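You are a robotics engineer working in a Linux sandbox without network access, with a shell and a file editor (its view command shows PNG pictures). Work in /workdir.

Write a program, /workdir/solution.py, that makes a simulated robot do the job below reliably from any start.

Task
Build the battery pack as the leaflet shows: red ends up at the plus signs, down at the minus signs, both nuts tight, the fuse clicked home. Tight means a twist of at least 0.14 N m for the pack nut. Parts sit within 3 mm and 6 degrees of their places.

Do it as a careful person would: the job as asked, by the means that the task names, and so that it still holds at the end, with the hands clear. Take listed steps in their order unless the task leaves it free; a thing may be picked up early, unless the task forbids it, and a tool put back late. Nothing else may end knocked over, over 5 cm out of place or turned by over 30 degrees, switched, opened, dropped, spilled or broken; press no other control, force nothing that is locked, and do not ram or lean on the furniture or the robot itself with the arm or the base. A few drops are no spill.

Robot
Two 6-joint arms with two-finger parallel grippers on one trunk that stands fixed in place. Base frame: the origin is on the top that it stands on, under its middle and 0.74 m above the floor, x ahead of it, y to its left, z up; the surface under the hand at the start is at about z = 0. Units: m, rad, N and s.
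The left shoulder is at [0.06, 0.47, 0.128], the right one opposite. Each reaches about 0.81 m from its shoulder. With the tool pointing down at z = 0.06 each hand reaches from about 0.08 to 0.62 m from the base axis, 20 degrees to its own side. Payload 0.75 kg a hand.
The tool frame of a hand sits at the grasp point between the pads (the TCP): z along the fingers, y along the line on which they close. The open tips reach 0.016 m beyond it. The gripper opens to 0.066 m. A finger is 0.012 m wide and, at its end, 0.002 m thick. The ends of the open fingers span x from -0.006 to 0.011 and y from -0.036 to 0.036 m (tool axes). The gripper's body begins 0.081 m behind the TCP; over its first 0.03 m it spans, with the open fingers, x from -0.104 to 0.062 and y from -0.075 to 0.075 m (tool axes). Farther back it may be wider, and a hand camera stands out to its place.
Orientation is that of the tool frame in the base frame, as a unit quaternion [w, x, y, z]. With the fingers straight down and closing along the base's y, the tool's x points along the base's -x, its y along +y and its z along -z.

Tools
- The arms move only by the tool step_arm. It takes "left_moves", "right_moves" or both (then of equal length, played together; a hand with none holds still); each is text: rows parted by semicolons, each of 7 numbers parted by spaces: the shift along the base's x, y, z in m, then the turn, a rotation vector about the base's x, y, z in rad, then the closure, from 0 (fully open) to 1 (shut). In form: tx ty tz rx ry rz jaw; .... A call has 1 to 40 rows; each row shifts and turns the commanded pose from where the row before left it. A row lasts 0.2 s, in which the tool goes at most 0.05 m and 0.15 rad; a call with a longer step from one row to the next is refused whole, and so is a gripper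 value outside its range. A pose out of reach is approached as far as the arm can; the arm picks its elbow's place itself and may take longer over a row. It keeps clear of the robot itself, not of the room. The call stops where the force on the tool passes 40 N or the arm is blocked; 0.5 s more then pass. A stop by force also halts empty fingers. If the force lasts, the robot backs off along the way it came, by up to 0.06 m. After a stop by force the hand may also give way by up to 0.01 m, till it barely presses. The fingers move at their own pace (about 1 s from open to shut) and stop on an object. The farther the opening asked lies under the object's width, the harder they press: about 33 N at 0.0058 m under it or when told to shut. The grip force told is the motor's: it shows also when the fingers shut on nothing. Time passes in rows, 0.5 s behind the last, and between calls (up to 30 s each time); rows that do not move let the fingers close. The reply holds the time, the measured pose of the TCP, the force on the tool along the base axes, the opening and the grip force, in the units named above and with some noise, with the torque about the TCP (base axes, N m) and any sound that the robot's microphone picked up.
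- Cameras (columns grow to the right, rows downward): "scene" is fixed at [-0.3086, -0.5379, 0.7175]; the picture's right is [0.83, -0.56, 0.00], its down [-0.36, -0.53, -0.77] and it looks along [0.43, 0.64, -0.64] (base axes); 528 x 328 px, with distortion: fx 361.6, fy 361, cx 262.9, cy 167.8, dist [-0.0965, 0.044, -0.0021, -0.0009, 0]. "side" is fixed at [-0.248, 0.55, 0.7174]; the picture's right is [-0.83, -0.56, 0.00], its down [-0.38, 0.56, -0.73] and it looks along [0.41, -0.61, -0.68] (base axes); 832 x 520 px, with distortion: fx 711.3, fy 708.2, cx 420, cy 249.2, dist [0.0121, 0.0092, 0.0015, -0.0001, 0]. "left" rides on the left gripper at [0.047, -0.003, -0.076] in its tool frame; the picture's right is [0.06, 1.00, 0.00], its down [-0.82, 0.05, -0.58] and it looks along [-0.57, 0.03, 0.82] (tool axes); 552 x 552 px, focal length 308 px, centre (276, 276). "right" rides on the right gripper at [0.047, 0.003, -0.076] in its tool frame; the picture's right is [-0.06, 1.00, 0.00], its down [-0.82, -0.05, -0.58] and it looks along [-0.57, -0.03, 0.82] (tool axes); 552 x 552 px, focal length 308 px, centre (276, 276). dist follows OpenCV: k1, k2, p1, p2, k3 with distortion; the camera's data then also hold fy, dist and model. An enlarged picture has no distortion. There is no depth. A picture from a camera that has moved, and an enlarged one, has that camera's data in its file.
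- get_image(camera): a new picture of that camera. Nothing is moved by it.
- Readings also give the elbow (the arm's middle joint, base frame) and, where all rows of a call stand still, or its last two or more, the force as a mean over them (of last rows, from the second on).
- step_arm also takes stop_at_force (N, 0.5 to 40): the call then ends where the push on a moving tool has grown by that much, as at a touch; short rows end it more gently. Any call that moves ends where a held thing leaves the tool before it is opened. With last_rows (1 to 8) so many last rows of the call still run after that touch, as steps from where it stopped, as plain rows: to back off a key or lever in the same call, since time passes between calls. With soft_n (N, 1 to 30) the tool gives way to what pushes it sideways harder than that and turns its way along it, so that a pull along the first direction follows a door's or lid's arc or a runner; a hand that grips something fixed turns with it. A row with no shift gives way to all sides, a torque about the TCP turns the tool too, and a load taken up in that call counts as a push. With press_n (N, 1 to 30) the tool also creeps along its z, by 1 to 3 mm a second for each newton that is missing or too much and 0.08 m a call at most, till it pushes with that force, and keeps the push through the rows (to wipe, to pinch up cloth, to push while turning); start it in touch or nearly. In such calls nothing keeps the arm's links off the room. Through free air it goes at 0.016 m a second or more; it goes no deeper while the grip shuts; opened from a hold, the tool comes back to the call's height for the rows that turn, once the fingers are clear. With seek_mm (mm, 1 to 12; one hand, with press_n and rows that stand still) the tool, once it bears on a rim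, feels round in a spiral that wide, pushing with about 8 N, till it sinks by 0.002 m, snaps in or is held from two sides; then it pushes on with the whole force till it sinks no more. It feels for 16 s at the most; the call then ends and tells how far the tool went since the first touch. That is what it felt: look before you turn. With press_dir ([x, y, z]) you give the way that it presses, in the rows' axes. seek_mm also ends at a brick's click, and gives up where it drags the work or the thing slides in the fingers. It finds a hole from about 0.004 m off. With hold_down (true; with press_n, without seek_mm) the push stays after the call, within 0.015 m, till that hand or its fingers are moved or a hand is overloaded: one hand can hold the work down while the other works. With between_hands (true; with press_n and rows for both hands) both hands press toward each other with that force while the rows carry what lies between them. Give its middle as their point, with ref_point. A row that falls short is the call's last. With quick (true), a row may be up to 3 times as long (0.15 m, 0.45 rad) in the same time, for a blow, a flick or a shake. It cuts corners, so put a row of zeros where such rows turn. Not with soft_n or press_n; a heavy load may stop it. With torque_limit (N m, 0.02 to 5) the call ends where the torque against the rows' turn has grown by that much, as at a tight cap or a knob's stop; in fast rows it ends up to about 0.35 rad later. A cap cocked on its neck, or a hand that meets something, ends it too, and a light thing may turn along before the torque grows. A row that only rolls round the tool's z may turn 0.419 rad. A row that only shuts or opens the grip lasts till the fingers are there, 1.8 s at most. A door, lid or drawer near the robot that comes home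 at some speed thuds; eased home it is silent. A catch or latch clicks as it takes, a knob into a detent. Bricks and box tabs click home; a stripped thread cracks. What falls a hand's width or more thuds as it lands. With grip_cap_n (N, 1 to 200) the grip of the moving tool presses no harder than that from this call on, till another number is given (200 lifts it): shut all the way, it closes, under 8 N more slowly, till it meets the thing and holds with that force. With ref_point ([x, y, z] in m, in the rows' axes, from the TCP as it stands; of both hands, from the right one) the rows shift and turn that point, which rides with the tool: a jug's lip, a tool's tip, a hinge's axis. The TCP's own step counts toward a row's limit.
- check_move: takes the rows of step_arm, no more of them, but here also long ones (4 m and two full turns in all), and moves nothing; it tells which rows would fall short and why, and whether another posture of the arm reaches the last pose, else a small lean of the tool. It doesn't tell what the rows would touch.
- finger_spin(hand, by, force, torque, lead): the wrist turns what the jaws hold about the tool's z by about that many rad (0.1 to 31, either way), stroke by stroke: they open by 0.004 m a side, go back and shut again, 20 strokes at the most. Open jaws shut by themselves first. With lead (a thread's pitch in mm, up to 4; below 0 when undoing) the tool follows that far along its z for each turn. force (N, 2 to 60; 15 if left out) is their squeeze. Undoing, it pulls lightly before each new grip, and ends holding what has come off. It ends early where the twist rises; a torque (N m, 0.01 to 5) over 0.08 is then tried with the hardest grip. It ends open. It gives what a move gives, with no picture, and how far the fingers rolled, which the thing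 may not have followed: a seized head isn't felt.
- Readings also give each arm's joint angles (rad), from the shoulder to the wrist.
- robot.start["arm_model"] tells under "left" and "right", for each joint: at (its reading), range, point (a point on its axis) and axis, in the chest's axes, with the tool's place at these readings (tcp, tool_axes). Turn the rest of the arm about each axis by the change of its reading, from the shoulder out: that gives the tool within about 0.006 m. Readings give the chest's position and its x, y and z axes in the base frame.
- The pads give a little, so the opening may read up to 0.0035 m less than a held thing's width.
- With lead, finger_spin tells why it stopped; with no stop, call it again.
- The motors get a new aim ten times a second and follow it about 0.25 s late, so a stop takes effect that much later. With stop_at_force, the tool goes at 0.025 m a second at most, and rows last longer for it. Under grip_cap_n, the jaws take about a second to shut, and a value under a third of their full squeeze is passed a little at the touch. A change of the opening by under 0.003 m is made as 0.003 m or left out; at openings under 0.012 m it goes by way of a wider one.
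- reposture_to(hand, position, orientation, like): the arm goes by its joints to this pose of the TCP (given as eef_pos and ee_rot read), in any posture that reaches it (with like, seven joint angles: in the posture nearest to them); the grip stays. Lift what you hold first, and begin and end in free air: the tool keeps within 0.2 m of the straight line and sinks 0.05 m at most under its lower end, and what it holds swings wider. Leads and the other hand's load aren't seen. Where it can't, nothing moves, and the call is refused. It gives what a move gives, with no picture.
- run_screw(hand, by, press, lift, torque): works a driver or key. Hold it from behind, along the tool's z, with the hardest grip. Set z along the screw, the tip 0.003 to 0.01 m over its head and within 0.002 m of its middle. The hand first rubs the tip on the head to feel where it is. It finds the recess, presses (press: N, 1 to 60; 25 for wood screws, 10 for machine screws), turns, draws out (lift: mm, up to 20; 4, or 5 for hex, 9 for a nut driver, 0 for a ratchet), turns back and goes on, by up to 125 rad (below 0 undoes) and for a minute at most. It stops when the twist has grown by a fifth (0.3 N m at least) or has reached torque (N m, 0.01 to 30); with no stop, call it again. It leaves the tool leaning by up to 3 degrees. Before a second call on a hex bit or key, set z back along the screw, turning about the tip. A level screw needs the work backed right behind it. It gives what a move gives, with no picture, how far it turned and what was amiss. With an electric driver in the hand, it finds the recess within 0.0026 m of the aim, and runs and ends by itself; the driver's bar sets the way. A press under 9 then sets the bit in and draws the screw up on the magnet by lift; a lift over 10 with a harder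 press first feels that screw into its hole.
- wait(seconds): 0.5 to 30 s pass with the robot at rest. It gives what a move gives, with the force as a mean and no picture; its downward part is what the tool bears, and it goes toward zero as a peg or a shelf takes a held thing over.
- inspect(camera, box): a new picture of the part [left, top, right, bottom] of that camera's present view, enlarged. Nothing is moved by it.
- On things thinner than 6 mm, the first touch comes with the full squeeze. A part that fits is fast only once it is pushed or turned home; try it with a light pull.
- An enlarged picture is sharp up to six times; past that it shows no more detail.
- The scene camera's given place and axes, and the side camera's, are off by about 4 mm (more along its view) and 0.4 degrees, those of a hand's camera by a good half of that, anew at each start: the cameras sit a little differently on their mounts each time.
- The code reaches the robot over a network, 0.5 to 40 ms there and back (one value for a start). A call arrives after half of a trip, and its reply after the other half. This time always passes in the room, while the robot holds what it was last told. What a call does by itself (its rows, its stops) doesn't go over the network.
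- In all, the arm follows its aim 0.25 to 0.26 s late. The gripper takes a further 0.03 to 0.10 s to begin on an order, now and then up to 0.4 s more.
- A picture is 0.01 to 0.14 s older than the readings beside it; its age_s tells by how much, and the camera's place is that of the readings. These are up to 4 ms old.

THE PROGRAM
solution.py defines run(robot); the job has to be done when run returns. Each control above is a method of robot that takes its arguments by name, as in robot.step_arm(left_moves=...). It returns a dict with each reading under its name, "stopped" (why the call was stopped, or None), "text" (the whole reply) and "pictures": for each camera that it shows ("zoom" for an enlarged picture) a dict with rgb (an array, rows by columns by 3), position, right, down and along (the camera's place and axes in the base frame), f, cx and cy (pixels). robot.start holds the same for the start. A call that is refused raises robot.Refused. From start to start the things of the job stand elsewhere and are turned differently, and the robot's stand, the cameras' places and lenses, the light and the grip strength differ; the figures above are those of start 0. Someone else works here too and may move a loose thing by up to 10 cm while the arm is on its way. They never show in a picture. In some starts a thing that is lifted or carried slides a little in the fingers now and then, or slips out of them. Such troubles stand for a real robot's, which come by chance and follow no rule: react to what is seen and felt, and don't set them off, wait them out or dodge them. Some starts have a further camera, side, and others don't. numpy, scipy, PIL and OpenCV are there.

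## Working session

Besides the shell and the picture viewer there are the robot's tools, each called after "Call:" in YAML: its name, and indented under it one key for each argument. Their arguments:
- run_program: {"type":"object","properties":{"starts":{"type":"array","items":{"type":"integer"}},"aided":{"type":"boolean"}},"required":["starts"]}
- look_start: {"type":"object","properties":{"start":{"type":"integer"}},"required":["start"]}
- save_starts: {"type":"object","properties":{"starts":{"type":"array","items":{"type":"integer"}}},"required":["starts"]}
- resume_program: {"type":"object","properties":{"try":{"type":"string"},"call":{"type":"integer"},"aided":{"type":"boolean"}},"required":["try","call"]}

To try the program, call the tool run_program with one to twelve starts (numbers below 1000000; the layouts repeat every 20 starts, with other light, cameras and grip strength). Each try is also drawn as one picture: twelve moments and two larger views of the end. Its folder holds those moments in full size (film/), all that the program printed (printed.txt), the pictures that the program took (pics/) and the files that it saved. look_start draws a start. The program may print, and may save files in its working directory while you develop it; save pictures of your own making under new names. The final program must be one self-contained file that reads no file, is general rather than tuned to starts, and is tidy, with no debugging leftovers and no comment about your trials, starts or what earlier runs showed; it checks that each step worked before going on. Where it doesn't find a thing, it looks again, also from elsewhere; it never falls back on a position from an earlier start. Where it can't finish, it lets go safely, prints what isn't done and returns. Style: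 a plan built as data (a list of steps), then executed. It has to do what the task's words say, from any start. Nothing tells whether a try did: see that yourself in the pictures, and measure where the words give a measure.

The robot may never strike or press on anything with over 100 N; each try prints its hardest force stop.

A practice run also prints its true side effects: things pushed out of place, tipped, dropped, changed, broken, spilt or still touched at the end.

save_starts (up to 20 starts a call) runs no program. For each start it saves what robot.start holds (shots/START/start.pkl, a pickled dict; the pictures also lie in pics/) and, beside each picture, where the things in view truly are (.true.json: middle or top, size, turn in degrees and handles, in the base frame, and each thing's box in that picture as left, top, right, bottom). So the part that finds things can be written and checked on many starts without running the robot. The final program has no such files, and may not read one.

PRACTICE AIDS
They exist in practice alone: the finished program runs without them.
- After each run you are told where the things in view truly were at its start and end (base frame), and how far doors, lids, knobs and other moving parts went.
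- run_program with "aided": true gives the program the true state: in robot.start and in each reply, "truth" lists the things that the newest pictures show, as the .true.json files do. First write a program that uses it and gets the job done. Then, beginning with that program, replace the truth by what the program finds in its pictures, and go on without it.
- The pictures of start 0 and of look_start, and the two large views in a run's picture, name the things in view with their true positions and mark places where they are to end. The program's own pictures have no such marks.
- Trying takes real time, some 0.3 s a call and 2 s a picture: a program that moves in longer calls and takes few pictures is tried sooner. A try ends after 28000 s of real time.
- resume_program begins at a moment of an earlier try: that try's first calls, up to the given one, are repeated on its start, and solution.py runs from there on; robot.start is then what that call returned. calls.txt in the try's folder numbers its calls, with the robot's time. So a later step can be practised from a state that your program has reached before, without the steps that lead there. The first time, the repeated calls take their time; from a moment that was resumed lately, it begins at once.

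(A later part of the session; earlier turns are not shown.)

```bash
cd /workdir/dev; cat src/g_scene.py
```

```text
# ---------------------------------------------------------------- finding the things

SEEN, PLAINLY_SEEN = 0.5, 0.8
ROUGH, FALLEN = (30, 30, 20, 4, 4, 20), (30, 30, 3, 14, 14, 20)
# The heights of the table, of the holder's sockets and of the pack's top.
DECKS = (0.0, 0.026, 0.076)


class Thing:
    """A thing, where it was last seen (pose), whether it is still taken to be there (sure), and if it may have fallen."""

    def __init__(self, kind):
        self.kind, self.pose, self.sure, self.fallen = kind, None, False, False

    def __str__(self):
        return self.kind.name

    @property
    def shape(self):
        return self.kind.shape

    @property
    def corners(self):
        return apply(self.pose, self.shape.corners)

    def hides(self, points, view):
        return self.sure and self.shape.hides(*(apply(inv(self.pose), some) for some in (points, view.camera[:3, 3]))).all()

    def way_to(self, T):
        return 0.1 if self.pose is None else norm((self.pose - T)[:3, 3])


def on_table(points):
    return (np.abs(points[..., 1]) < 0.55) & (points[..., 0] > -0.25) & (points[..., 0] < 0.62)


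def spots(view, kind, deck=0.0):
    """Where on a deck the kind's colours show together, the largest patches first (pixels)."""
    size = kind.reach * view.scale(view.on_level(view.centre * (1, 0.5), 0))
    masks = [view.mask(*HUES[colour]) for colour in kind.colours]
    mass = np.min([cv2.GaussianBlur(mask, (0, 0), max(0.4 * size, 1.0)) for mask in masks], axis=0)
    peaks = np.argwhere((mass >= cv2.dilate(mass, np.ones((5, 5)))) & (mass > 0.2 / len(masks) ** 2))
    peaks = peaks[np.argsort(-mass[tuple(peaks.T)])][:, ::-1].astype(float)
    places = view.on_level(peaks, deck + (apply(kind.rests[0][0], kind.mark)[2] if kind.reach > 0.02 else 0.01))
    margin = 0.005 * np.array([EX, -EX, EY, -EY, 0 * EX]) * (kind.reach < 0.02)
    chosen = []
    for pixel in peaks[np.all([view.shows(places + step) for step in margin], axis=0) & on_table(places)]:
        if all(norm(pixel - other) > size for other in chosen):
            chosen.append(pixel)
    return chosen


def tint(view, kind, T):
    """The share of a small part's body, round its mark, that shows the kind's colour."""
    core = kind.skin[np.linalg.norm(kind.skin - kind.mark, axis=1) < 1.6 * kind.reach]
    columns, rows = np.clip(view.project(apply(T, 0.4 * kind.mark + 0.6 * core)).round(), 0, view.size - 1).astype(int).T
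    return float(view.mask(*HUES[kind.colours[0]])[rows, columns].mean())


def refine(view, shape, guesses, reach, spread, axes=np.eye(3)):
    """The best fit of a shape that lies within reach of one of the guessed poses, square to the axes' z."""
    fits = []
    for T in snap(view, shape, guesses, reach, axes[:, 2])[:2]:
        wide = np.clip(0.003 * view.scale(T[:3, 3]), 4, 14)
        fits.append((fit(view, shape, T, spread, reaches=(*np.geomspace(wide, 2, 5), 2), axes=axes), T))
    found, T = max(fits, key=lambda pair: pair[0].merit, default=(Fit(guesses[0]), None))
    if min(spread[3:5]) >= 4 and found.share > 0.2:
        found = polish(view, shape, found, spread, T, [spread[3] * share for share in (1.0, 0.45, 0.2)])
    return found


def identify(view, kind, pixel, spread, deck=0.0):
    """The best fit of a kind of thing whose colours show at this pixel.

    A fallen one is also tried end for end, and is taken to lie level where its lean is too slight to be seen.
    """
    fits = []
    for rest in kind.rests + kind.falls * (spread is FALLEN):
        marks = [apply(T, kind.mark) for T in rest]
        guesses = [shifted(T, view.on_level(pixel, deck + mark[2]) - mark) for T, mark in zip(rest, marks)]
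        fits.append(refine(view, kind.shape, guesses, kind.reach, spread))
    found = best_of(fits)
    if 0.3 < found.merit < PLAINLY_SEEN:
        found = best_of([found, refine(view, kind.shape, [found.pose], kind.reach, spread)])
    if spread is FALLEN and found.merit > 0.3:
        flipped = found.pose @ pose(kind.mark, about_y(np.pi)) @ pose(-kind.mark)
        found = max(found, *fits, refine(view, kind.shape, [flipped], 0.003, spread), key=lambda one: one.evidence)
        even = kind.at_rest(found.pose)
        if kind.shape.radius * norm(gap_between(even, found.pose)[3:]) < 0.0035:
            found.pose = refine(view, kind.shape, [even], 0.003, (*spread[:3], 0.5, 0.5, 20)).pose
    return found if found.count > 25 else Fit(found.pose)


def spot_holder(view):
    """The best fit of the holder anywhere in a picture whose camera's pose is only roughly known."""
    return best_of(identify(view, HOLDER, pixel, ROUGH) for pixel in spots(view, HOLDER)[:4])


def centre_leaflet(views, T):
    """Slide the leaflet to where all pictures show its foot against the table, since its ruled lines pass for its sides."""
    ys, profile = np.arange(-0.45, 0.451, 0.005), 0
    for view in views:
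        points = apply(T, [[(x, y, z) for y in ys] for x, z in ((-0.012, 0), (0.004, 0.006), (0.008, 0.012))])
        table, *face = view.sample(view.project(points), 1.5) @ WHITE
        profile += view.shows(points[0]) * np.clip(np.max(face, axis=0) / (table + 1) - 1.2, -0.2, 0.2)
    return T @ pose((0, max(ys[42:-42], key=lambda y: np.sum(profile[np.abs(ys - y) < 0.21]) - 5 * abs(y)), 0))


def find_white(views, kind):
    """The best fit of a large white thing, tried where the table looks whitest."""
    fits = []
    grid = np.array([(x, y, 0) for x in np.arange(0.05, 0.6, 0.03) for y in np.arange(-0.36, 0.37, 0.03)])
    for view in views:
        if kind is LEAFLET:
            places = [(x, y, 0) for x in np.arange(0.25, 0.56, 0.075) for y in np.arange(-0.2, 0.21, 0.1)]
        else:
            whiteness = view.sample(view.project(grid)[None], 18.0)[0] @ WHITE
            places = [grid[np.argmax(whiteness * view.shows(grid))]]
        guesses = [shifted(T, place) for place in places for T in kind.rests[0][1::3]]
        guesses = [T for T in guesses if view.exposure(kind.shape, T) > 0.3]
        for T in snap(view, kind.shape, guesses, 0.07)[:2] if guesses else ():
            turned = [T @ flat(0, 0, 0, turn * DEG) for turn in range(-8, 9, 2)]
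            fits.append(refine(view, kind.shape, turned, 0.015, kind.spread))
    found = max(fits, key=lambda found: found.share * np.sqrt(found.count), default=Fit(np.eye(4)))
    if kind is LEAFLET:
        found.pose = centre_leaflet(views, found.pose)
    return found


class Scene:
    """What is known of the things on the table.

    Anything unknown lies below floor; misses lists (kind, place) wherever a near look did not find a thing.
    """

    def __init__(self):
        self.things = [Thing(kind) for kind in (*WHITE_THINGS, HOLDER, *LOOSE) for _ in range(kind.count)]
        self.holder, self.floor, self.misses = self.all(HOLDER)[0], 0.1, []

    def all(self, kind):
        return [thing for thing in self.things if thing.kind is kind]

    def found(self, kind):
        return [thing for thing in self.all(kind) if thing.sure]

    def cover(self, *without):
        return [(FIXTURES, np.eye(4))] + [(thing.shape, thing.pose) for thing in self.things if thing.sure
                                          and thing not in without and thing.kind not in (CELL_TRAY, LID_TRAY)]

    def distance(self, points, without=(), floor=True):
        """How far each point is from the table and the things on it."""
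        distance = np.minimum(points[:, 2] - self.floor if floor else np.inf, FIXTURES.distance(points))
        for thing in self.things:
            if thing not in without and thing.pose is not None:
                distance = np.minimum(distance, thing.shape.distance(apply(inv(thing.pose), points)))
        return distance

    def find_white_things(self, views):
        for kind in WHITE_THINGS:
            cover = [(thing.shape, thing.pose) for thing in self.things if thing.sure and thing.kind is not kind]
            found, (thing,) = find_white([view.behind(cover) for view in views], kind), self.all(kind)
            trace("  white", kind.name, found.share, found.count, found.pose[:3, 3] / MM, yaw_of(found.pose) / DEG)  #dev
            if found.merit > SEEN:
                thing.pose, thing.sure = found.pose, True

    def likeliest(self, views, kind, spread, tried):
        """The best fit of a kind wherever its colours show and no known thing accounts for that: (merit, pose)."""
        fits = [(0, np.eye(4))]
        taken = [apply(thing.pose, kind.mark) for thing in self.found(kind)]
        for deck, view in itertools.product(DECKS if spread is FALLEN else DECKS[:1], views):
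            free = view.behind(self.cover())
            pixels = [pixel for pixel in spots(free, kind, deck)
                      if not deck or self.holder.hides(view.on_level([pixel], deck - 0.004), view)]
            for pixel in pixels[:kind.count + 3]:
                key = (view, spread, deck, *pixel)
                if key not in tried:
                    tried[key] = identify(free, kind, pixel, spread, deck)
                    trace("  try", kind.name, spread is FALLEN, deck, pixel, tried[key].merit, tried[key].count, tried[key].pose[:3, 3] / MM, tried[key].pose[2, 2])  #dev
                T = tried[key].pose
                if any(norm((apply(T, kind.mark) - mark)[:2]) < 0.012 for mark in taken):
                    continue
                doubts = sum(of is kind and norm(T[:2, 3] - place) < 0.012 for of, place in self.misses)
                colour = 0.4 * (tint(view, kind, T) - 0.65) if kind is FUSE else 0.0
                trace("  try tint", colour / 0.4 + 0.65)  #dev
                fits.append((tried[key].merit + colour - min(0.15 * doubts, 0.22), T))
                if fits[-1][0] > PLAINLY_SEEN:
                    return fits[-1]
        return max(fits, key=lambda pair: pair[0])

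    def search(self, views, kind, wanted=False):
        """Look for the missing things of a kind; a wanted one that is not where it was last seen may have fallen."""
        tried = {}
        while missing := [thing for thing in self.all(kind) if not thing.sure]:
            merit, T = self.likeliest(views, kind, kind.spread, tried)
            thing = min(missing, key=lambda one: one.way_to(T))
            if thing.fallen or wanted and (merit < SEEN or thing.way_to(T) > 0.008):
                merit, T = max((merit + 0.03, T), self.likeliest(views, kind, FALLEN, tried), key=lambda pair: pair[0])
                merit, thing = merit - 0.03, min(missing, key=lambda one: one.way_to(T))
                thing.fallen = thing.fallen or merit >= SEEN
            if merit < SEEN:
                return
            thing.pose, thing.sure = T, True
            thing.merit = merit  #dev

    def look_again(self, view, thing):
        """The fit of a fallen thing in a picture from near by, at the nearest spot where it shows."""
        kind, view = thing.kind, view.behind([(other.shape, other.pose) for other in self.found(thing.kind) if other is not thing])
        deck = max(deck for deck in DECKS if deck <= max(0.0, thing.corners[:, 2].min() + 0.018))
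        expected = view.project(apply(thing.pose, kind.mark))
        pixels = sorted(spots(view, kind, deck), key=lambda pixel: norm(pixel - expected))[:3]
        fits = (identify(view, kind, pixel, FALLEN, deck) for pixel in pixels)
        return next((found for found in fits if found.merit > 0.45), None)
```

```bash
cd /workdir/dev; cat src/h_work.py
```

```text
# ---------------------------------------------------------------- travelling and looking

FITTED = (4, 4, 3, 0.3, 0.3, 0.3)
TRAVEL_ROOM, WIDE_ROOM = 0.006, 0.02
# Places to look from, for the left hand (the right one's are mirrored): position, yaw and pitch in degrees.
OVERVIEWS = [((0.25, 0.18, 0.3), 0, 0), ((0.07, 0.18, 0.3), 0, 0)]
SIDE_VIEWS = [((0.16, 0.27, 0.2), -70, 10), ((0.3, 0.27, 0.22), -110, 10), ((0.2, 0.04, 0.22), 60, 0),
              ((0.1, 0.1, 0.24), -130, 0), ((0.3, 0.36, 0.25), 0, 0), ((0.0, 0.22, 0.25), -150, 0)]
HOLDER_VIEWS = [((0.0, 0.12, 0.155), -90, 34), ((0.03, 0.07, 0.16), -126, 0), ((-0.06, 0.04, 0.16), -23, 0)]


def backed(T, distance):
    return T @ pose((0, 0, -distance))


def raised(T, height):
    return shifted(T, height * EZ)


def level(T):
    return flat(*T[:2, 3], 0, yaw_of(T))


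def looking(arm, position, yaw, pitch, origin=(0, 0, 0)):
    """A tool pose with the fingers down, leaning forward by pitch, mirrored for the right hand."""
    sign = arm.chain.sign
    return pose(np.array(position) * (1, sign, 1) + origin,
                about_z(sign * yaw * DEG) @ about_y(-pitch * DEG) @ fingers_down(0))


class Traveller(Body):
    """The robot with what it knows of the table: it finds clear ways and looks for things."""

    def __init__(self, robot):
        super().__init__(robot)
        self.scene, self.wanted = Scene(), None
        self.holder, self.mishaps, self.dice = self.scene.holder, 0, np.random.default_rng(0)

    def whim(self):
        """A chance cost that grows with each mishap, so that a step is not tried in the same way again and again."""
        return 0.4 * self.mishaps * self.dice.random()

    def room(self, arm, tool, width, without=(), load=None, apart=None):
        """The spare room round a hand at a tool pose, and round a load given as (thing, grip).

        apart is the other hand as (tool pose, width); without it that hand is taken to be out of the way.
        """
        hand = Hand.at(width)
        points, needs = hand.skin, hand.room
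        if load:
            points = np.vstack([points, apply(load[1], load[0].kind.skin)])
            needs, without = np.r_[needs, np.zeros(len(load[0].kind.skin))], (*without, load[0])
        points = apply(tool, points)
        distance = self.scene.distance(points, without)
        if apart:
            distance = np.minimum(distance, Hand.at(apart[1]).shape.distance(apply(inv(apart[0]), points)))
        return float(np.min(distance - needs))

    def room_at(self, arm, q, width):
        other, load = self.other(arm), (arm.load, arm.grip) if arm.load else None
        if not arm.chain.clears_trunk(q):
            return -0.01
        return self.room(arm, arm.chain.tool(q), width, load=load, apart=(other.tool, other.width))

    def routes(self, arm, goal):
        """Ways to some joint angles: direct, by way of higher places, and by way of the arm's resting place."""
        yield [arm.sweep(goal)]
        here, there = arm.tool, arm.chain.tool(goal)
        for by_rest, height in itertools.product((0, 1), (0.1, 0.14, 0.18, 0.23, 0.3)):
            up = arm.line(raised(here, max(0.0, height - here[2, 3])))
            down = arm.line(raised(there, max(0.0, height - there[2, 3])), goal)
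            if up and down:
                stops = [up[-1], *[self.resting(arm)] * by_rest, down[-1]]
                paths = [up, *(arm.sweep(b, a) for a, b in zip(stops, stops[1:])), down[::-1]]
                yield [path for path in paths if np.abs(path[-1] - path[0]).max() > 0.004] or paths

    def travel(self, arm, goal, opening=None, make_way=True):
        """Take a hand to a pose by a clear way, its empty fingers going to an opening; the other hand makes way."""
        q = arm.chain.solve(goal)
        if q is None:
            raise Blocked(f"the {arm.side} arm does not reach")
        other, width = self.other(arm), max(arm.width, opening or 0)
        if make_way and (norm((other.tool - goal)[:2, 3]) < 0.25 or other.tool[1, 3] * other.chain.sign < 0.08):
            self.rest(other)
        ends = [(arm.chain.tool(end), min(TRAVEL_ROOM, self.room_at(arm, end, width) - 0.001)) for end in (arm.joints, q)]

        def needed(stop, most):
            tool = arm.chain.tool(stop)
            return min(most, *(room + 0.15 * max(0.0, norm((tool - T)[:3, 3]) - 0.02) for T, room in ends))

        for most in (WIDE_ROOM, TRAVEL_ROOM):
            for route in self.routes(arm, q):
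                if all(self.room_at(arm, stop, width) >= needed(stop, most) for path in route for stop in path[1:]):
                    if opening:
                        arm.jaw = 1 - opening / OPENING
                    return self.follow({arm: route})
        raise Blocked(f"no way is clear for the {arm.side} hand")

    def resting(self, arm):
        return arm.chain.solve(looking(arm, (0.15, 0.28, 0.24), -40, 0))

    def rest(self, arm, make_way=True):
        """Take a hand to its resting place; where the other one is in its way, that one goes first."""
        if np.abs(arm.joints - self.resting(arm)).max() > 0.1:
            try:
                self.travel(arm, arm.chain.tool(self.resting(arm)), make_way=False)
            except Blocked:
                if not make_way:
                    raise
                self.rest(self.other(arm), False)
                self.rest(arm, False)

    def tour(self, places, arms):
        """Pictures from each place that an arm can get to."""
        for place, arm in itertools.product(places, arms):
            try:
                self.travel(arm, looking(arm, *place), None if arm.load else OPENING)
            except Blocked:
                continue
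            yield arm, self.view(arm)

    def sight_fingers(self, calibration, arm, view):
        edges, bare, along = finger_edges(arm.width), copy.copy(view), view.camera[:3, 2]
        bare.cover = []
        guesses = snap(bare, edges, [shifted(arm.tool, along * depth * MM) for depth in (-6, -3, 0, 3, 6)], 0.008, along)
        found = best_of(fit(bare, edges, T, (4, 4, 4, 0.3, 0.3, 0.3), arm.tool) for T in guesses)
        keep("fingers", bare, [(edges, found.pose)])  #dev
        if found.share > 0.8:
            calibration.add_fingers(arm, view, found)

    def calibrate(self):
        """Find the arms' true joint angles and cameras from pictures of their fingers and of the holder."""
        calibration, holder, found = Calibration(self.arms), self.holder, Fit(np.eye(4))
        for arm, view in self.tour(OVERVIEWS + SIDE_VIEWS, self.arms):
            if not calibration.has_fingers(arm):
                self.sight_fingers(calibration, arm, view)
            found = found if found.merit > 0.7 else spot_holder(view)
            if found.merit > 0.7 and all(map(calibration.has_fingers, self.arms)):
                break
        else:
            raise Trouble("the holder or the fingers are not seen")
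        holder.pose, holder.sure, misfit = level(found.pose), True, np.inf
        for arm in self.arms:
            reach = 0.05
            for place in HOLDER_VIEWS:
                self.travel(arm, looking(arm, *place, origin=holder.pose[:3, 3]))
                view = self.view(arm, np.vstack([holder.corners + step * reach for step in (EX + EY, -EX - EY, EX - EY, EY - EX)]))
                found = refine(view, holder.shape, [holder.pose @ flat(0, 0, 0, turn * DEG) for turn in range(-8, 9, 4)], reach, ROUGH)
                if found.merit < 0.7:
                    view = self.view(arm)
                    found = spot_holder(view)
                keep("calibrate", view, [(holder.shape, found.pose)])  #dev
                if found.merit < 0.65:
                    raise Trouble("the holder is not where it was")
                calibration.add(arm, view, found)
                misfit, holder.pose, reach = calibration.solve(), calibration.thing, 0.02
                trace("  calibrate", arm.side, found.share, found.count, "misfit", misfit, arm.offsets / DEG, holder.pose[:2, 3] / MM)  #dev
        if misfit > 15:
            raise Trouble("the pictures of the holder disagree")

    def survey(self, *wanted):
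        """Find all things anew; look on from other places while one of the wanted kinds is not found."""
        scene, held = self.scene, [arm.load for arm in self.arms]
        for thing in scene.things:
            thing.sure = thing in held or (thing.sure and thing.kind in WHITE_THINGS)
        views = [view for _, view in self.tour(OVERVIEWS, self.arms)]
        if not all(map(scene.found, WHITE_THINGS)):
            scene.find_white_things(views)
        others = self.tour(SIDE_VIEWS, self.arms[::-1])
        while views:
            for kind in (self.holder.kind, *LOOSE):
                scene.search(views, kind, kind is self.wanted)
            for view in views:  #dev
                keep("survey", view, [(t.shape, t.pose) for t in scene.things if t.sure])  #dev
            lacking = [kind for kind in wanted if len(scene.found(kind)) < len(scene.all(kind))]
            views = [view for _, view in itertools.islice(others, 1 if lacking or not self.holder.sure else 0)]
        if not self.holder.sure or not scene.found(LEAFLET):
            raise Trouble("the holder or the leaflet is not seen")
        scene.floor = 0.0

    def sight(self, arm, thing, view=None, reach=0.008, spread=None):
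        """Measure from near by where a thing lies."""
        kind, last = thing.kind, level(thing.pose) if thing is self.holder else thing.pose
        view = view or self.view(arm, thing.corners)
        view = view.behind(self.scene.cover(thing if thing in self.scene.things else self.holder))
        guesses = [pose(last[:3, 3], about_z(turn * DEG) @ last[:3, :3]) for turn in (0, -3, 3, -7, 7)[:1 if kind.round else 5]]
        spread = spread or (kind.spread if thing in self.scene.things else FITTED)
        found = refine(view, kind.shape, guesses, reach, spread)
        if found.merit < 0.65:
            found = best_of([found, refine(view, kind.shape, [*guesses, found.pose], max(2 * reach, kind.reach), spread)])
        trace("  sight", str(thing), found.share, found.count, "moved", gap_between(thing.pose, found.pose) * np.repeat([1e3, 57.3], 3), found.pose[:3, 3] / MM)  #dev
        keep("sight " + str(thing), view, [(kind.shape, found.pose)])  #dev
        self.note_sighting(thing, found if found.merit > 0.4 else None)

    def note_sighting(self, thing, found):
        thing.sure = found is not None
        if not thing.sure:
            self.scene.misses += [(thing.kind, thing.pose[:2, 3])] * (thing.kind in LOOSE)
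            raise Trouble(f"the {thing} is not where it was")
        thing.pose = found.pose
        for holding in self.arms:
            if holding.load is thing:
                holding.grip = inv(holding.tool) @ found.pose

    def hover(self, arm, place):
        """Bring a hand, with its fingers down, to a place."""
        ways = [(norm(q - arm.joints) + 3 * self.whim(), yaw) for yaw in np.arange(0, 360, 30) * DEG
                if (q := arm.chain.solve(pose(place, fingers_down(yaw)))) is not None]
        for _, yaw in sorted(ways):
            if self.room(arm, pose(place, fingers_down(yaw)), OPENING) > TRAVEL_ROOM:
                return self.travel(arm, pose(place, fingers_down(yaw)), None if arm.load else OPENING)
        raise Blocked(f"the {arm.side} arm does not reach")

    def examine(self, thing):
        """See from near by how a thing lies that may have fallen."""
        middle = apply(thing.pose, thing.shape.middle)
        for arm, height in itertools.product(sorted(self.arms, key=lambda arm: norm(arm.chain.shoulder - middle)), (0.075, 0.13)):
            with contextlib.suppress(Blocked):
                self.hover(arm, middle + height * EZ)
                break
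        view = self.view(arm, middle + (thing.shape.radius + 0.025) * np.vstack([np.eye(3), -np.eye(3)]))
        found = self.scene.look_again(view, thing)
        keep("examine", view, [(thing.shape, (found or thing).pose)])  #dev
        trace("  examine", str(thing), found and found.merit, (found or thing).pose[:3, 3] / MM, (found or thing).pose[:3, 2], truly(self, str(thing)))  #dev
        self.note_sighting(thing, found)

    def sight_load(self, arm):
        """Measure how a thing sits in the fingers."""
        thing = arm.load
        view, tool = self.view(arm, thing.corners).behind(self.scene.cover(thing)), arm.tool
        pinch, spread, axes = tool @ pose((0, 0, TIP - arm.grasp.depth / 2)), (2, 2, 0.5, 1.5, 1, 3), tool[:3, [2, 0, 1]]
        found = refine(view, thing.shape, [thing.pose], 0.002, spread, axes)
        if found.merit < 0.7:
            swung = [pinch @ pose(matrix=about_y(turn * DEG)) @ inv(pinch) @ thing.pose for turn in range(-30, 31, 5)]
            slid = refine(view, thing.shape, swung, 0.012, spread, axes)
            found = slid if slid.merit > found.merit + 0.12 else found
        trace("  in hand", str(thing), found.share, found.count, "off", (np.kron(np.eye(2), tool[:3, :3].T) @ gap_between(thing.pose, found.pose)) * np.repeat([1e3, 57.3], 3), arm.width)  #dev
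        keep("in hand " + str(thing), view, [(thing.shape, found.pose)])  #dev
        if found.merit < 0.35:
            raise Trouble(f"the {thing} is not seen in the fingers")
        thing.pose, arm.grip = found.pose, inv(arm.tool) @ found.pose
```

```bash
cd /workdir/dev; cat src/i_hands.py
```

```text
# ---------------------------------------------------------------- picking up, handing over and setting down

OVER_POSTS = 0.108
# Where a part is tried, from the place that is seen, while it does not go in: away from the arm's shoulder and across.
# A soft arm slides outward as it is pressed, so the aim is short.
PROBES = np.array([(-0.7, 0), (-1.7, 0), (-1.2, 0.8), (-1.2, -0.8), (0, 0), (-2.8, 0)]) * MM


class Seat:
    """Where a part goes in the holder's frame (mm).

    It slides in by depth and may be let go by one of drops above its place; it is aimed to within aim, at the
    posts where it has any to go over. Seen within leeway of its height, it sits.
    """

    def __init__(self, kind, position, matrix=np.eye(3), depth=0.0, drops=(0,), aim=0.4, posts=(), leeway=3.0):
        self.kind, self.pose, self.aim, self.leeway = kind, pose(np.array(position) * MM, matrix), aim, leeway * MM
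        self.depth, self.drops = depth * MM, [drop * MM for drop in drops]
        self.guide = Shape(*(piece for x, y in posts for piece in post_end(x, y, 82))) if posts else None


class Handler(Traveller):
    """The robot as it takes hold of things and brings them to their seats."""

    def released(self, grasp):
        return float(np.clip(grasp.width + 0.005, 0.02, OPENING))

    def placements(self, arm, thing, grasp, grip, seat):
        """The ways to seat a thing that is held like this: (cost, turn about the seat's axis, drop), the best first."""
        ways = []
        for turn in thing.kind.turns:
            tool = level(self.holder.pose) @ seat.pose @ turn @ inv(grip)
            qs = [arm.chain.solve(raised(tool, rise)) for rise in (0, seat.depth + 0.03)] if tool[2, 2] < -0.85 else [None]
            if any(q is None for q in qs):
                continue
            for drop in seat.drops:
                room = self.room(arm, raised(tool, drop), self.released(grasp), [thing])
                if room > -0.001:
                    cost = arm.chain.strain(qs[1]) + 0.5 * abs(np.cos(qs[1][5])) + drop / 0.004 + max(0.0, 1 - room / 0.002)
                    ways.append((cost + self.whim(), turn, drop))
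                    break
        return sorted(ways, key=lambda way: way[0])

    def picks(self, things):
        """The ways to pick up one of these things: (cost, thing, arm, grasp), the best first."""
        ways = []
        for thing, arm in itertools.product(things, self.arms):
            for grasp in thing.kind.grasps:
                tool = thing.pose @ grasp.pose
                qs = [arm.chain.solve(backed(tool, back)) for back in (0, grasp.stand_off)] if tool[2, 2] < -0.7 else [None]
                if any(q is None for q in qs):
                    continue
                room = min(self.room(arm, backed(tool, back), grasp.opening, [thing]) for back in (0, 0.02))
                if room > -0.002 - 0.0006 * self.mishaps:
                    cost = grasp.cost + arm.chain.strain(qs[1]) + 0.2 * abs(qs[1][5]) + 2 * max(0.0, 1 - room / 0.003)
                    ways.append((cost + 2 * (1 + tool[2, 2]) + self.whim(), thing, arm, grasp))
        return sorted(ways, key=lambda way: way[0])

    def meetings(self, giver, thing, held, grip, seat):
        """The ways to pass a thing to the other hand for seating: (cost, giver's tool, taker's grasp), the best first."""
        taker, ways = self.other(giver), []

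        def between_hands(grasp, width):
            return Hand.at(held.width).shape.distance(apply(grip @ grasp.pose, Hand.at(width).skin)).min()

        rooms = {grasp: between_hands(grasp, grasp.opening) for grasp in thing.kind.grasps
                 if (self.holder.pose @ seat.pose @ grasp.pose)[2, 2] < -0.97 and between_hands(grasp, grasp.width) > 0}
        grasps = [grasp for grasp, room in rooms.items() if room > np.clip(max(rooms.values()) - 0.0007, 0.0005, 0.003)]
        for grasp in grasps[::max(1, len(grasps) // 8)]:
            for x, z, heading, pitch, roll in itertools.product((0.13, 0.19, 0.25), (0.17, 0.21), (-90, -65, -115),
                                                                (90, 60, 45), range(0, 360, 45)):
                tool = looking(taker, (x, 0.02, z), heading, pitch) @ flat(0, 0, 0, roll * DEG)
                offered = tool @ inv(grasp.pose) @ inv(grip)
                mine = giver.chain.solve(offered)
                theirs = None if mine is None else taker.chain.solve(backed(tool, STAND_OFF / 2))
                if theirs is not None:
                    cost = giver.chain.strain(mine) + taker.chain.strain(theirs) + 5 * z + grasp.cost \
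                        + 0.12 * np.sum(np.abs(np.r_[mine[[3, 5]], theirs[[3, 5]]]))
                    ways.append((cost + self.whim(), offered, grasp, tool))
        for cost, offered, grasp, tool in sorted(ways, key=lambda way: way[0])[:200]:
            if all(arm.chain.solve(backed(T, back)) is not None
                   and self.room(arm, backed(T, back), grasp.opening, [thing]) > TRAVEL_ROOM
                   for arm, T in ((giver, offered), (taker, tool)) for back in (0, STAND_OFF)) \
                    and self.placements(taker, thing, grasp, inv(grasp.pose), seat):
                yield cost, offered, grasp

    def move_in(self, arm, thing, grasp):
        """From its stand-off, look at a thing and bring the open fingers round it."""
        for _ in range(3):
            before = thing.pose
            self.sight(arm, thing, spread=(5, 5, 5, 3, 3, 3) if self.other(arm).load is thing else None)
            if norm(gap_between(before @ grasp.pose, thing.pose @ grasp.pose)[:3]) < 0.006:
                break
            self.straight(arm, backed(thing.pose @ grasp.pose, grasp.stand_off))
        goal = thing.pose @ grasp.pose
        tips, slack = (0, 0, TIP), within((1, 1, 1.2), (1, 1, 1.5))
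        self.straight(arm, backed(goal, grasp.depth + 0.006))
        self.settle(arm, backed(goal, grasp.depth + 0.005), tips, 1.3 * slack, 3)
        self.straight(arm, backed(goal, 0.002), SLOW, free=False)
        for _ in range(3):
            if norm(self.steer(arm, goal, tips, slack, free=False) / slack) < 1.6:
                break

    def close_on(self, arm, thing, grasp):
        self.move_in(arm, thing, grasp)
        self.set_jaw(arm, 0)
        trace("  closed on", str(thing), arm.side, arm.width, gap_between(arm.tool, thing.pose @ grasp.pose) * np.repeat([1e3, 57.3], 3))  #dev
        if not self.holds(arm, grasp):
            self.set_jaw(arm, grasp.opening)
            self.straight(arm, backed(arm.tool, grasp.stand_off))
            thing.sure = self.other(arm).load is thing
            raise Trouble(f"the fingers missed the {thing}")
        arm.load, arm.grasp, arm.grip = thing, grasp, inv(arm.tool) @ thing.pose
        arm.grip[1, 3] = inv(grasp.pose)[1, 3]

    def holds(self, arm, grasp):
        return -0.004 < arm.width - grasp.width < 0.002

    def let_go(self, arm, opening):
        arm.load = None
        self.set_jaw(arm, opening)

    def pick(self, thing, arm, grasp):
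        trace("pick", str(thing), arm.side, thing.pose[:3, 3] / MM, "yaw", yaw_of(thing.pose @ grasp.pose) / DEG)  #dev
        self.travel(arm, backed(thing.pose @ grasp.pose, grasp.stand_off), grasp.opening)
        self.close_on(arm, thing, grasp)
        self.straight(arm, raised(arm.tool, 0.03))

    def hand_over(self, giver, seat):
        taker, thing = self.other(giver), giver.load
        _, offered, grasp = next(self.meetings(giver, thing, giver.grasp, giver.grip, seat), (None, None, None))
        if grasp is None:
            raise Trouble(f"the {thing} cannot be handed over")
        trace("hand over", offered[:3, 3] / MM, offered[:3, 2], giver.chain.solve(offered) / DEG, taker.chain.solve(offered @ giver.grip @ grasp.pose) / DEG)  #dev
        self.travel(giver, offered)
        self.travel(taker, backed(thing.pose @ grasp.pose, STAND_OFF), grasp.opening, make_way=False)
        self.close_on(taker, thing, grasp)
        self.let_go(giver, giver.grasp.opening)
        self.straight(giver, backed(giver.tool, STAND_OFF))
        return taker

    def best_pick(self, seat):
        """The best way to pick up a part for a seat, and whether it can then be seated without being put down."""
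        picks, tried = self.picks(self.scene.found(seat.kind)), {}
        picks.sort(key=lambda way: way[0] + 10 * norm((way[1].pose - self.holder.pose)[:2, 3]))
        if not picks:
            raise Trouble(f"no {seat.kind.name} can be picked up")
        for _, thing, arm, grasp in picks:
            key = (arm, round((seat.pose @ grasp.pose)[2, 2], 1), None if thing.kind.round else grasp)
            if key not in tried:
                tried[key] = self.placements(arm, thing, grasp, inv(grasp.pose), seat)
            if tried[key]:
                return (thing, arm, grasp), True
        for _, thing, arm, grasp in picks[:6]:
            if any(self.meetings(arm, thing, grasp, inv(grasp.pose), seat)):
                return (thing, arm, grasp), True
        return picks[0][1:], False

    def fetch(self, seat):
        """Get a part for a seat into a hand that can put it there."""
        if not any(arm.load for arm in self.arms):
            if not self.scene.found(seat.kind):
                self.survey(seat.kind)
            for thing in self.scene.found(seat.kind):
                if thing.fallen:
                    self.examine(thing)
            if not seat.kind.round and self.scene.found(seat.kind):
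                self.uncover(self.scene.found(seat.kind)[0])
            way, fit_to_seat = self.best_pick(seat)
            if not fit_to_seat:
                self.move_aside(*way)
                way, _ = self.best_pick(seat)
            self.pick(*way)
        arm = next(arm for arm in self.arms if arm.load)
        return arm if self.placements(arm, arm.load, arm.grasp, arm.grip, seat) else self.hand_over(arm, seat)

    def set_down(self, arm, T):
        """Put the load down at a pose on the table."""
        thing, tool = arm.load, T @ inv(arm.grip)
        self.travel(arm, raised(tool, 0.02))
        lowest = apply(tool, Hand.at(arm.grasp.opening).skin)[:, 2].min()
        self.straight(arm, raised(tool, max(-0.001, 0.004 - lowest)), SLOW, free=False)
        self.let_go(arm, arm.grasp.opening)
        thing.pose = T
        self.straight(arm, backed(arm.tool, arm.grasp.stand_off + 0.01))
        if thing.fallen or thing.kind is FUSE:
            self.examine(thing)
        else:
            self.sight(arm, thing)

    def put_aside(self, arm):
        """Put the load down on the bare table, at the nearest place with room; a fuse on edge is tipped to fall flat."""
        thing, ways = arm.load, []
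        upright = thing.kind.at_rest(thing.pose)[:3, :3]
        if thing.kind is FUSE and abs(upright[2, 0]) > 0.9:
            upright = upright @ about_z(35 * DEG)
        height = -(thing.shape.corners @ upright[2]).min()
        for x, y, turn in itertools.product(np.arange(0, 0.45, 0.02), np.arange(-0.38, 0.39, 0.02), range(-90, 91, 30)):
            T = pose((x, y, height), about_z(turn * DEG) @ upright)
            ways.append((norm(T[:2, 3] - thing.pose[:2, 3]) + abs(turn) / 3000 + self.whim() / 20, T))
        ground = thing.kind.skin[::5]
        for _, T in sorted(ways, key=lambda way: way[0]):
            points, tool = apply(T, ground) * (1, 1, 0) + (0, 0, 0.008), T @ inv(arm.grip)
            crowding = thing is not self.holder and norm(T[:2, 3] - self.holder.pose[:2, 3]) < 0.15
            if crowding or self.scene.distance(points, [thing], floor=False).min() < 0.015:
                continue
            qs = [arm.chain.solve(raised(tool, rise)) for rise in (0, 0.06)]
            if all(q is not None and arm.chain.strain(q) < 0.3 for q in qs) \
                    and self.room(arm, raised(tool, 0.004), arm.grasp.opening, [thing]) > 0:
                trace("aside", str(thing), T[:3, 3] / MM)  #dev
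                return self.set_down(arm, T)
        raise Trouble(f"there is no room to put down the {thing}")

    def move_aside(self, thing, arm, grasp):
        self.pick(thing, arm, grasp)
        self.sight_load(arm)
        self.put_aside(arm)

    def uncover(self, thing):
        """Put aside whatever lies on a thing."""
        lifted = np.vstack([apply(raised(thing.pose, rise), thing.kind.skin) for rise in (0.006, 0.012, 0.02)])
        for other in [other for kind in LOOSE for other in self.scene.found(kind) if other is not thing]:
            if other.shape.distance(apply(inv(other.pose), lifted)).min() < -0.0005 and other.corners[:, 2].max() > thing.corners[:, 2].max():
                for _, *way in self.picks([other])[:1]:
                    self.move_aside(*way)

    def clear_over(self, arm, tool):
        """A tool pose raised so far that the load passes over the holder's posts."""
        return raised(tool, OVER_POSTS - apply(tool @ arm.grip, arm.load.shape.corners)[:, 2].min())

    def lookouts(self, arm, seat, over):
        """Tool poses on either side of a place over a seat, from which the holder shows past the load."""
        thing, holder = arm.load, self.holder
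        for side in sorted((1, -1), key=lambda side: -side * over[:2, 1] @ (arm.tool - over)[:2, 3]):
            ways = []
            for x, y in itertools.product((0, 0.025, -0.025, 0.05, -0.05), (0.015, 0.03, 0.045, 0.07, 0.1, 0.13)):
                tool = shifted(over, unit(over[:3, 0] * (1, 1, 0)) * x + unit(over[:3, 1] * (1, 1, 0)) * side * y)
                if arm.chain.solve(tool) is not None and self.room(arm, tool, arm.width, load=(thing, arm.grip)) > TRAVEL_ROOM:
                    view = arm.outlook(tool, [(thing.shape, tool @ arm.grip), (holder.shape, holder.pose)])
                    edges = [len(view.outline(shape, holder.pose)[0]) for shape in (holder.shape, seat.guide) if shape]
                    slant = norm((view.camera - holder.pose @ seat.pose)[:2, 3])
                    if edges[0] > 60:
                        ways.append((np.sum(np.log1p(edges)) - 6 * (norm((x, y)) + slant) + 0.3 * self.dice.random(), tool))
            if ways:
                yield max(ways, key=lambda way: way[0])[1]

    def sight_seat(self, arm, seat):
        """Measure the holder, and then the posts that a part has to go over; tells the holder's pose to aim by."""
        holder = self.holder
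        self.sight(arm, holder)
        if not seat.guide:
            return holder.pose
        view = self.view(arm, apply(holder.pose, seat.guide.corners)).behind(self.scene.cover(holder))
        found = refine(view, seat.guide, [holder.pose], 0.002, (1, 1, 0.1, 0.05, 0.05, 0.3 if seat.kind.wide else 0.05))
        trace("  guide", found.share, found.count, six_of(inv(holder.pose) @ found.pose) * np.repeat([1e3, 57.3], 3))  #dev
        keep("guide", view, [(seat.guide, found.pose)])  #dev
        return found.pose if found.merit > SEEN else holder.pose

    def line_up(self, arm, seat):
        """From either side of its seat, measure the holder and the grip; tells the seated tool pose and the drop."""
        _, turn, _ = self.seatings(arm, seat)[0]
        over, base = self.clear_over(arm, self.holder.pose @ seat.pose @ turn @ inv(arm.grip)), None
        for tool in list(self.lookouts(arm, seat, over)) or [over]:
            self.travel(arm, tool)
            self.sight_load(arm)
            seen = self.sight_seat(arm, seat)
            if base is not None: trace("  views differ", (gap_between(base @ seat.pose, seen @ seat.pose)) * np.repeat([1e3, 57.3], 3))  #dev
            base = seen if base is None or norm(gap_between(base, seen)[:3]) > 0.005 else between(base, seen, 0.5)
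        _, turn, drop = min(self.seatings(arm, seat), key=lambda way: way[0] + 5 * norm(rotvec((way[1] @ inv(turn))[:3, :3])))
        return base @ seat.pose @ turn @ inv(arm.grip), drop

    def seatings(self, arm, seat):
        ways = self.placements(arm, arm.load, arm.grasp, arm.grip, seat)
        if not ways:
            raise Trouble(f"the {arm.load} sits badly in the fingers")
        return ways

    def enter(self, arm, goal, seat, probe):
        """Come down to where the load begins to slide in, and a little into its seat; tells if it went in."""
        outward = unit((goal[:3, 3] - arm.chain.shoulder) * (1, 1, 0))
        goal = shifted(goal, probe @ (outward, np.cross(EZ, outward)))
        seated, rim = goal @ arm.grip, raised(goal, seat.depth)
        lead = apply(inv(goal), np.r_[seated[:2, 3], apply(seated, arm.load.shape.corners)[:, 2].min()])
        slack = within((seat.aim, seat.aim, 1.5), (0.6, 0.6, 0.4 if arm.load.kind.wide else 1.5))
        self.straight(arm, self.clear_over(arm, goal))
        self.straight(arm, raised(rim, 0.012))
        for height in (0.008, 0.005):
            self.steer(arm, raised(rim, height), lead, slack)
        self.settle(arm, raised(rim, 0.0035), lead, slack, 8)
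        trace("  over", gap_between(arm.tool @ pose(lead), raised(rim, 0.0035) @ pose(lead)) * np.repeat([1e3, 57.3], 3))  #dev
        self.steer(arm, raised(rim, -0.002), lead, slack, free=False)
        way = min(0.008, seat.depth - seat.drops[0] + 0.001)
        if way > 0.003:
            self.straight(arm, raised(pose(np.r_[arm.tool[:2, 3], rim[2, 3]], arm.tool[:3, :3]), -way), SLOW, free=False)
        trace("  entered", gap_between(arm.tool @ pose(lead), raised(rim, -way) @ pose(lead)) * np.repeat([1e3, 57.3], 3))  #dev
        return arm.tool[2, 3] < rim[2, 3] - way / 2

    def slide_in(self, seat):
        """Bring a part, slide it into its seat, let go and see that it sits."""
        if self.mishaps and self.is_in(seat):
            return
        arm = self.fetch(seat)
        thing = arm.load
        for probe in PROBES:
            goal, drop = self.line_up(arm, seat)
            was = arm.grip
            if self.enter(arm, goal, seat, probe):
                self.straight(arm, raised(goal, drop), SLOW, free=False)
                trace("  down", drop, gap_between(arm.tool, raised(goal, drop)) * np.repeat([1e3, 57.3], 3))  #dev
                self.sight_load(arm)
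                trace("  held at", six_of(inv(goal @ was) @ thing.pose) * np.repeat([1e3, 57.3], 3))  #dev
                if thing.pose[2, 3] < (goal @ was)[2, 3] + (seat.depth + 2 * drop) / 3 and angle_between(thing.pose[:3, 2], (goal @ was)[:3, 2]) < 5 * DEG:
                    break
            keep("stuck", self.view(arm), [])  #dev
            self.straight(arm, self.clear_over(arm, arm.tool))
        else:
            raise Trouble(f"the {thing} does not go in")
        self.leave(arm, seat)

    def leave(self, arm, seat):
        """Let go of a part in its seat and see that it sits."""
        thing = arm.load
        self.let_go(arm, self.released(arm.grasp))
        self.straight(arm, raised(arm.tool, seat.depth + 0.025))
        self.set_jaw(arm, OPENING)
        thing.pose = self.holder.pose @ seat.pose
        view = self.view(arm, np.vstack([self.holder.corners, thing.corners]))
        self.sight(arm, self.holder, view)
        if not self.sits(arm, thing, seat, view):
            raise Trouble(f"the {thing} does not sit")

    def sits(self, arm, thing, seat, view):
        """Tells if a picture shows a part in its seat; from then on it counts as a piece of the holder."""
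        target = self.holder.pose @ seat.pose
        thing.pose = target
        self.sight(arm, thing, view, spread=(2, 2, 8, 2, 2, 2))
        off = gap_between(target, thing.pose)
        trace("  seated", off * np.repeat([1e3, 57.3], 3))  #dev
        if norm(off[:2]) > 0.003 + 0.6 * abs(off[2]) or not -seat.leeway < off[2] < seat.drops[0] + seat.leeway \
                or norm(off[3:5]) > 6 * DEG:
            return False
        self.holder.kind = self.holder.kind.joined(thing.kind, seat.pose)
        self.scene.things.remove(thing)
        return True

    def look_at_pack(self, arm):
        self.hover(arm, self.holder.pose[:3, 3] + 0.17 * EZ)
        self.sight(arm, self.holder, reach=0.015)

    def is_in(self, seat):
        """After a mishap, see whether a part has got into its seat all the same."""
        if any(arm.load for arm in self.arms):
            return False
        place, things = (self.holder.pose @ seat.pose)[:3, 3], self.scene.all(seat.kind)
        arm = self.left if place[1] > 0 else self.right
        thing = min(things, key=lambda one: one.sure and norm(one.pose[:3, 3] - place))
        self.look_at_pack(arm)
        last, doubtful = (thing.pose, thing.sure), thing.sure and norm(thing.pose[:3, 3] - place) > 0.02
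        with contextlib.suppress(Trouble):
            if self.sits(arm, thing, seat, self.view(arm, self.holder.corners)):
                for other in things if doubtful else ():
                    other.sure = False
                return True
        thing.pose, thing.sure = last
        return False
```

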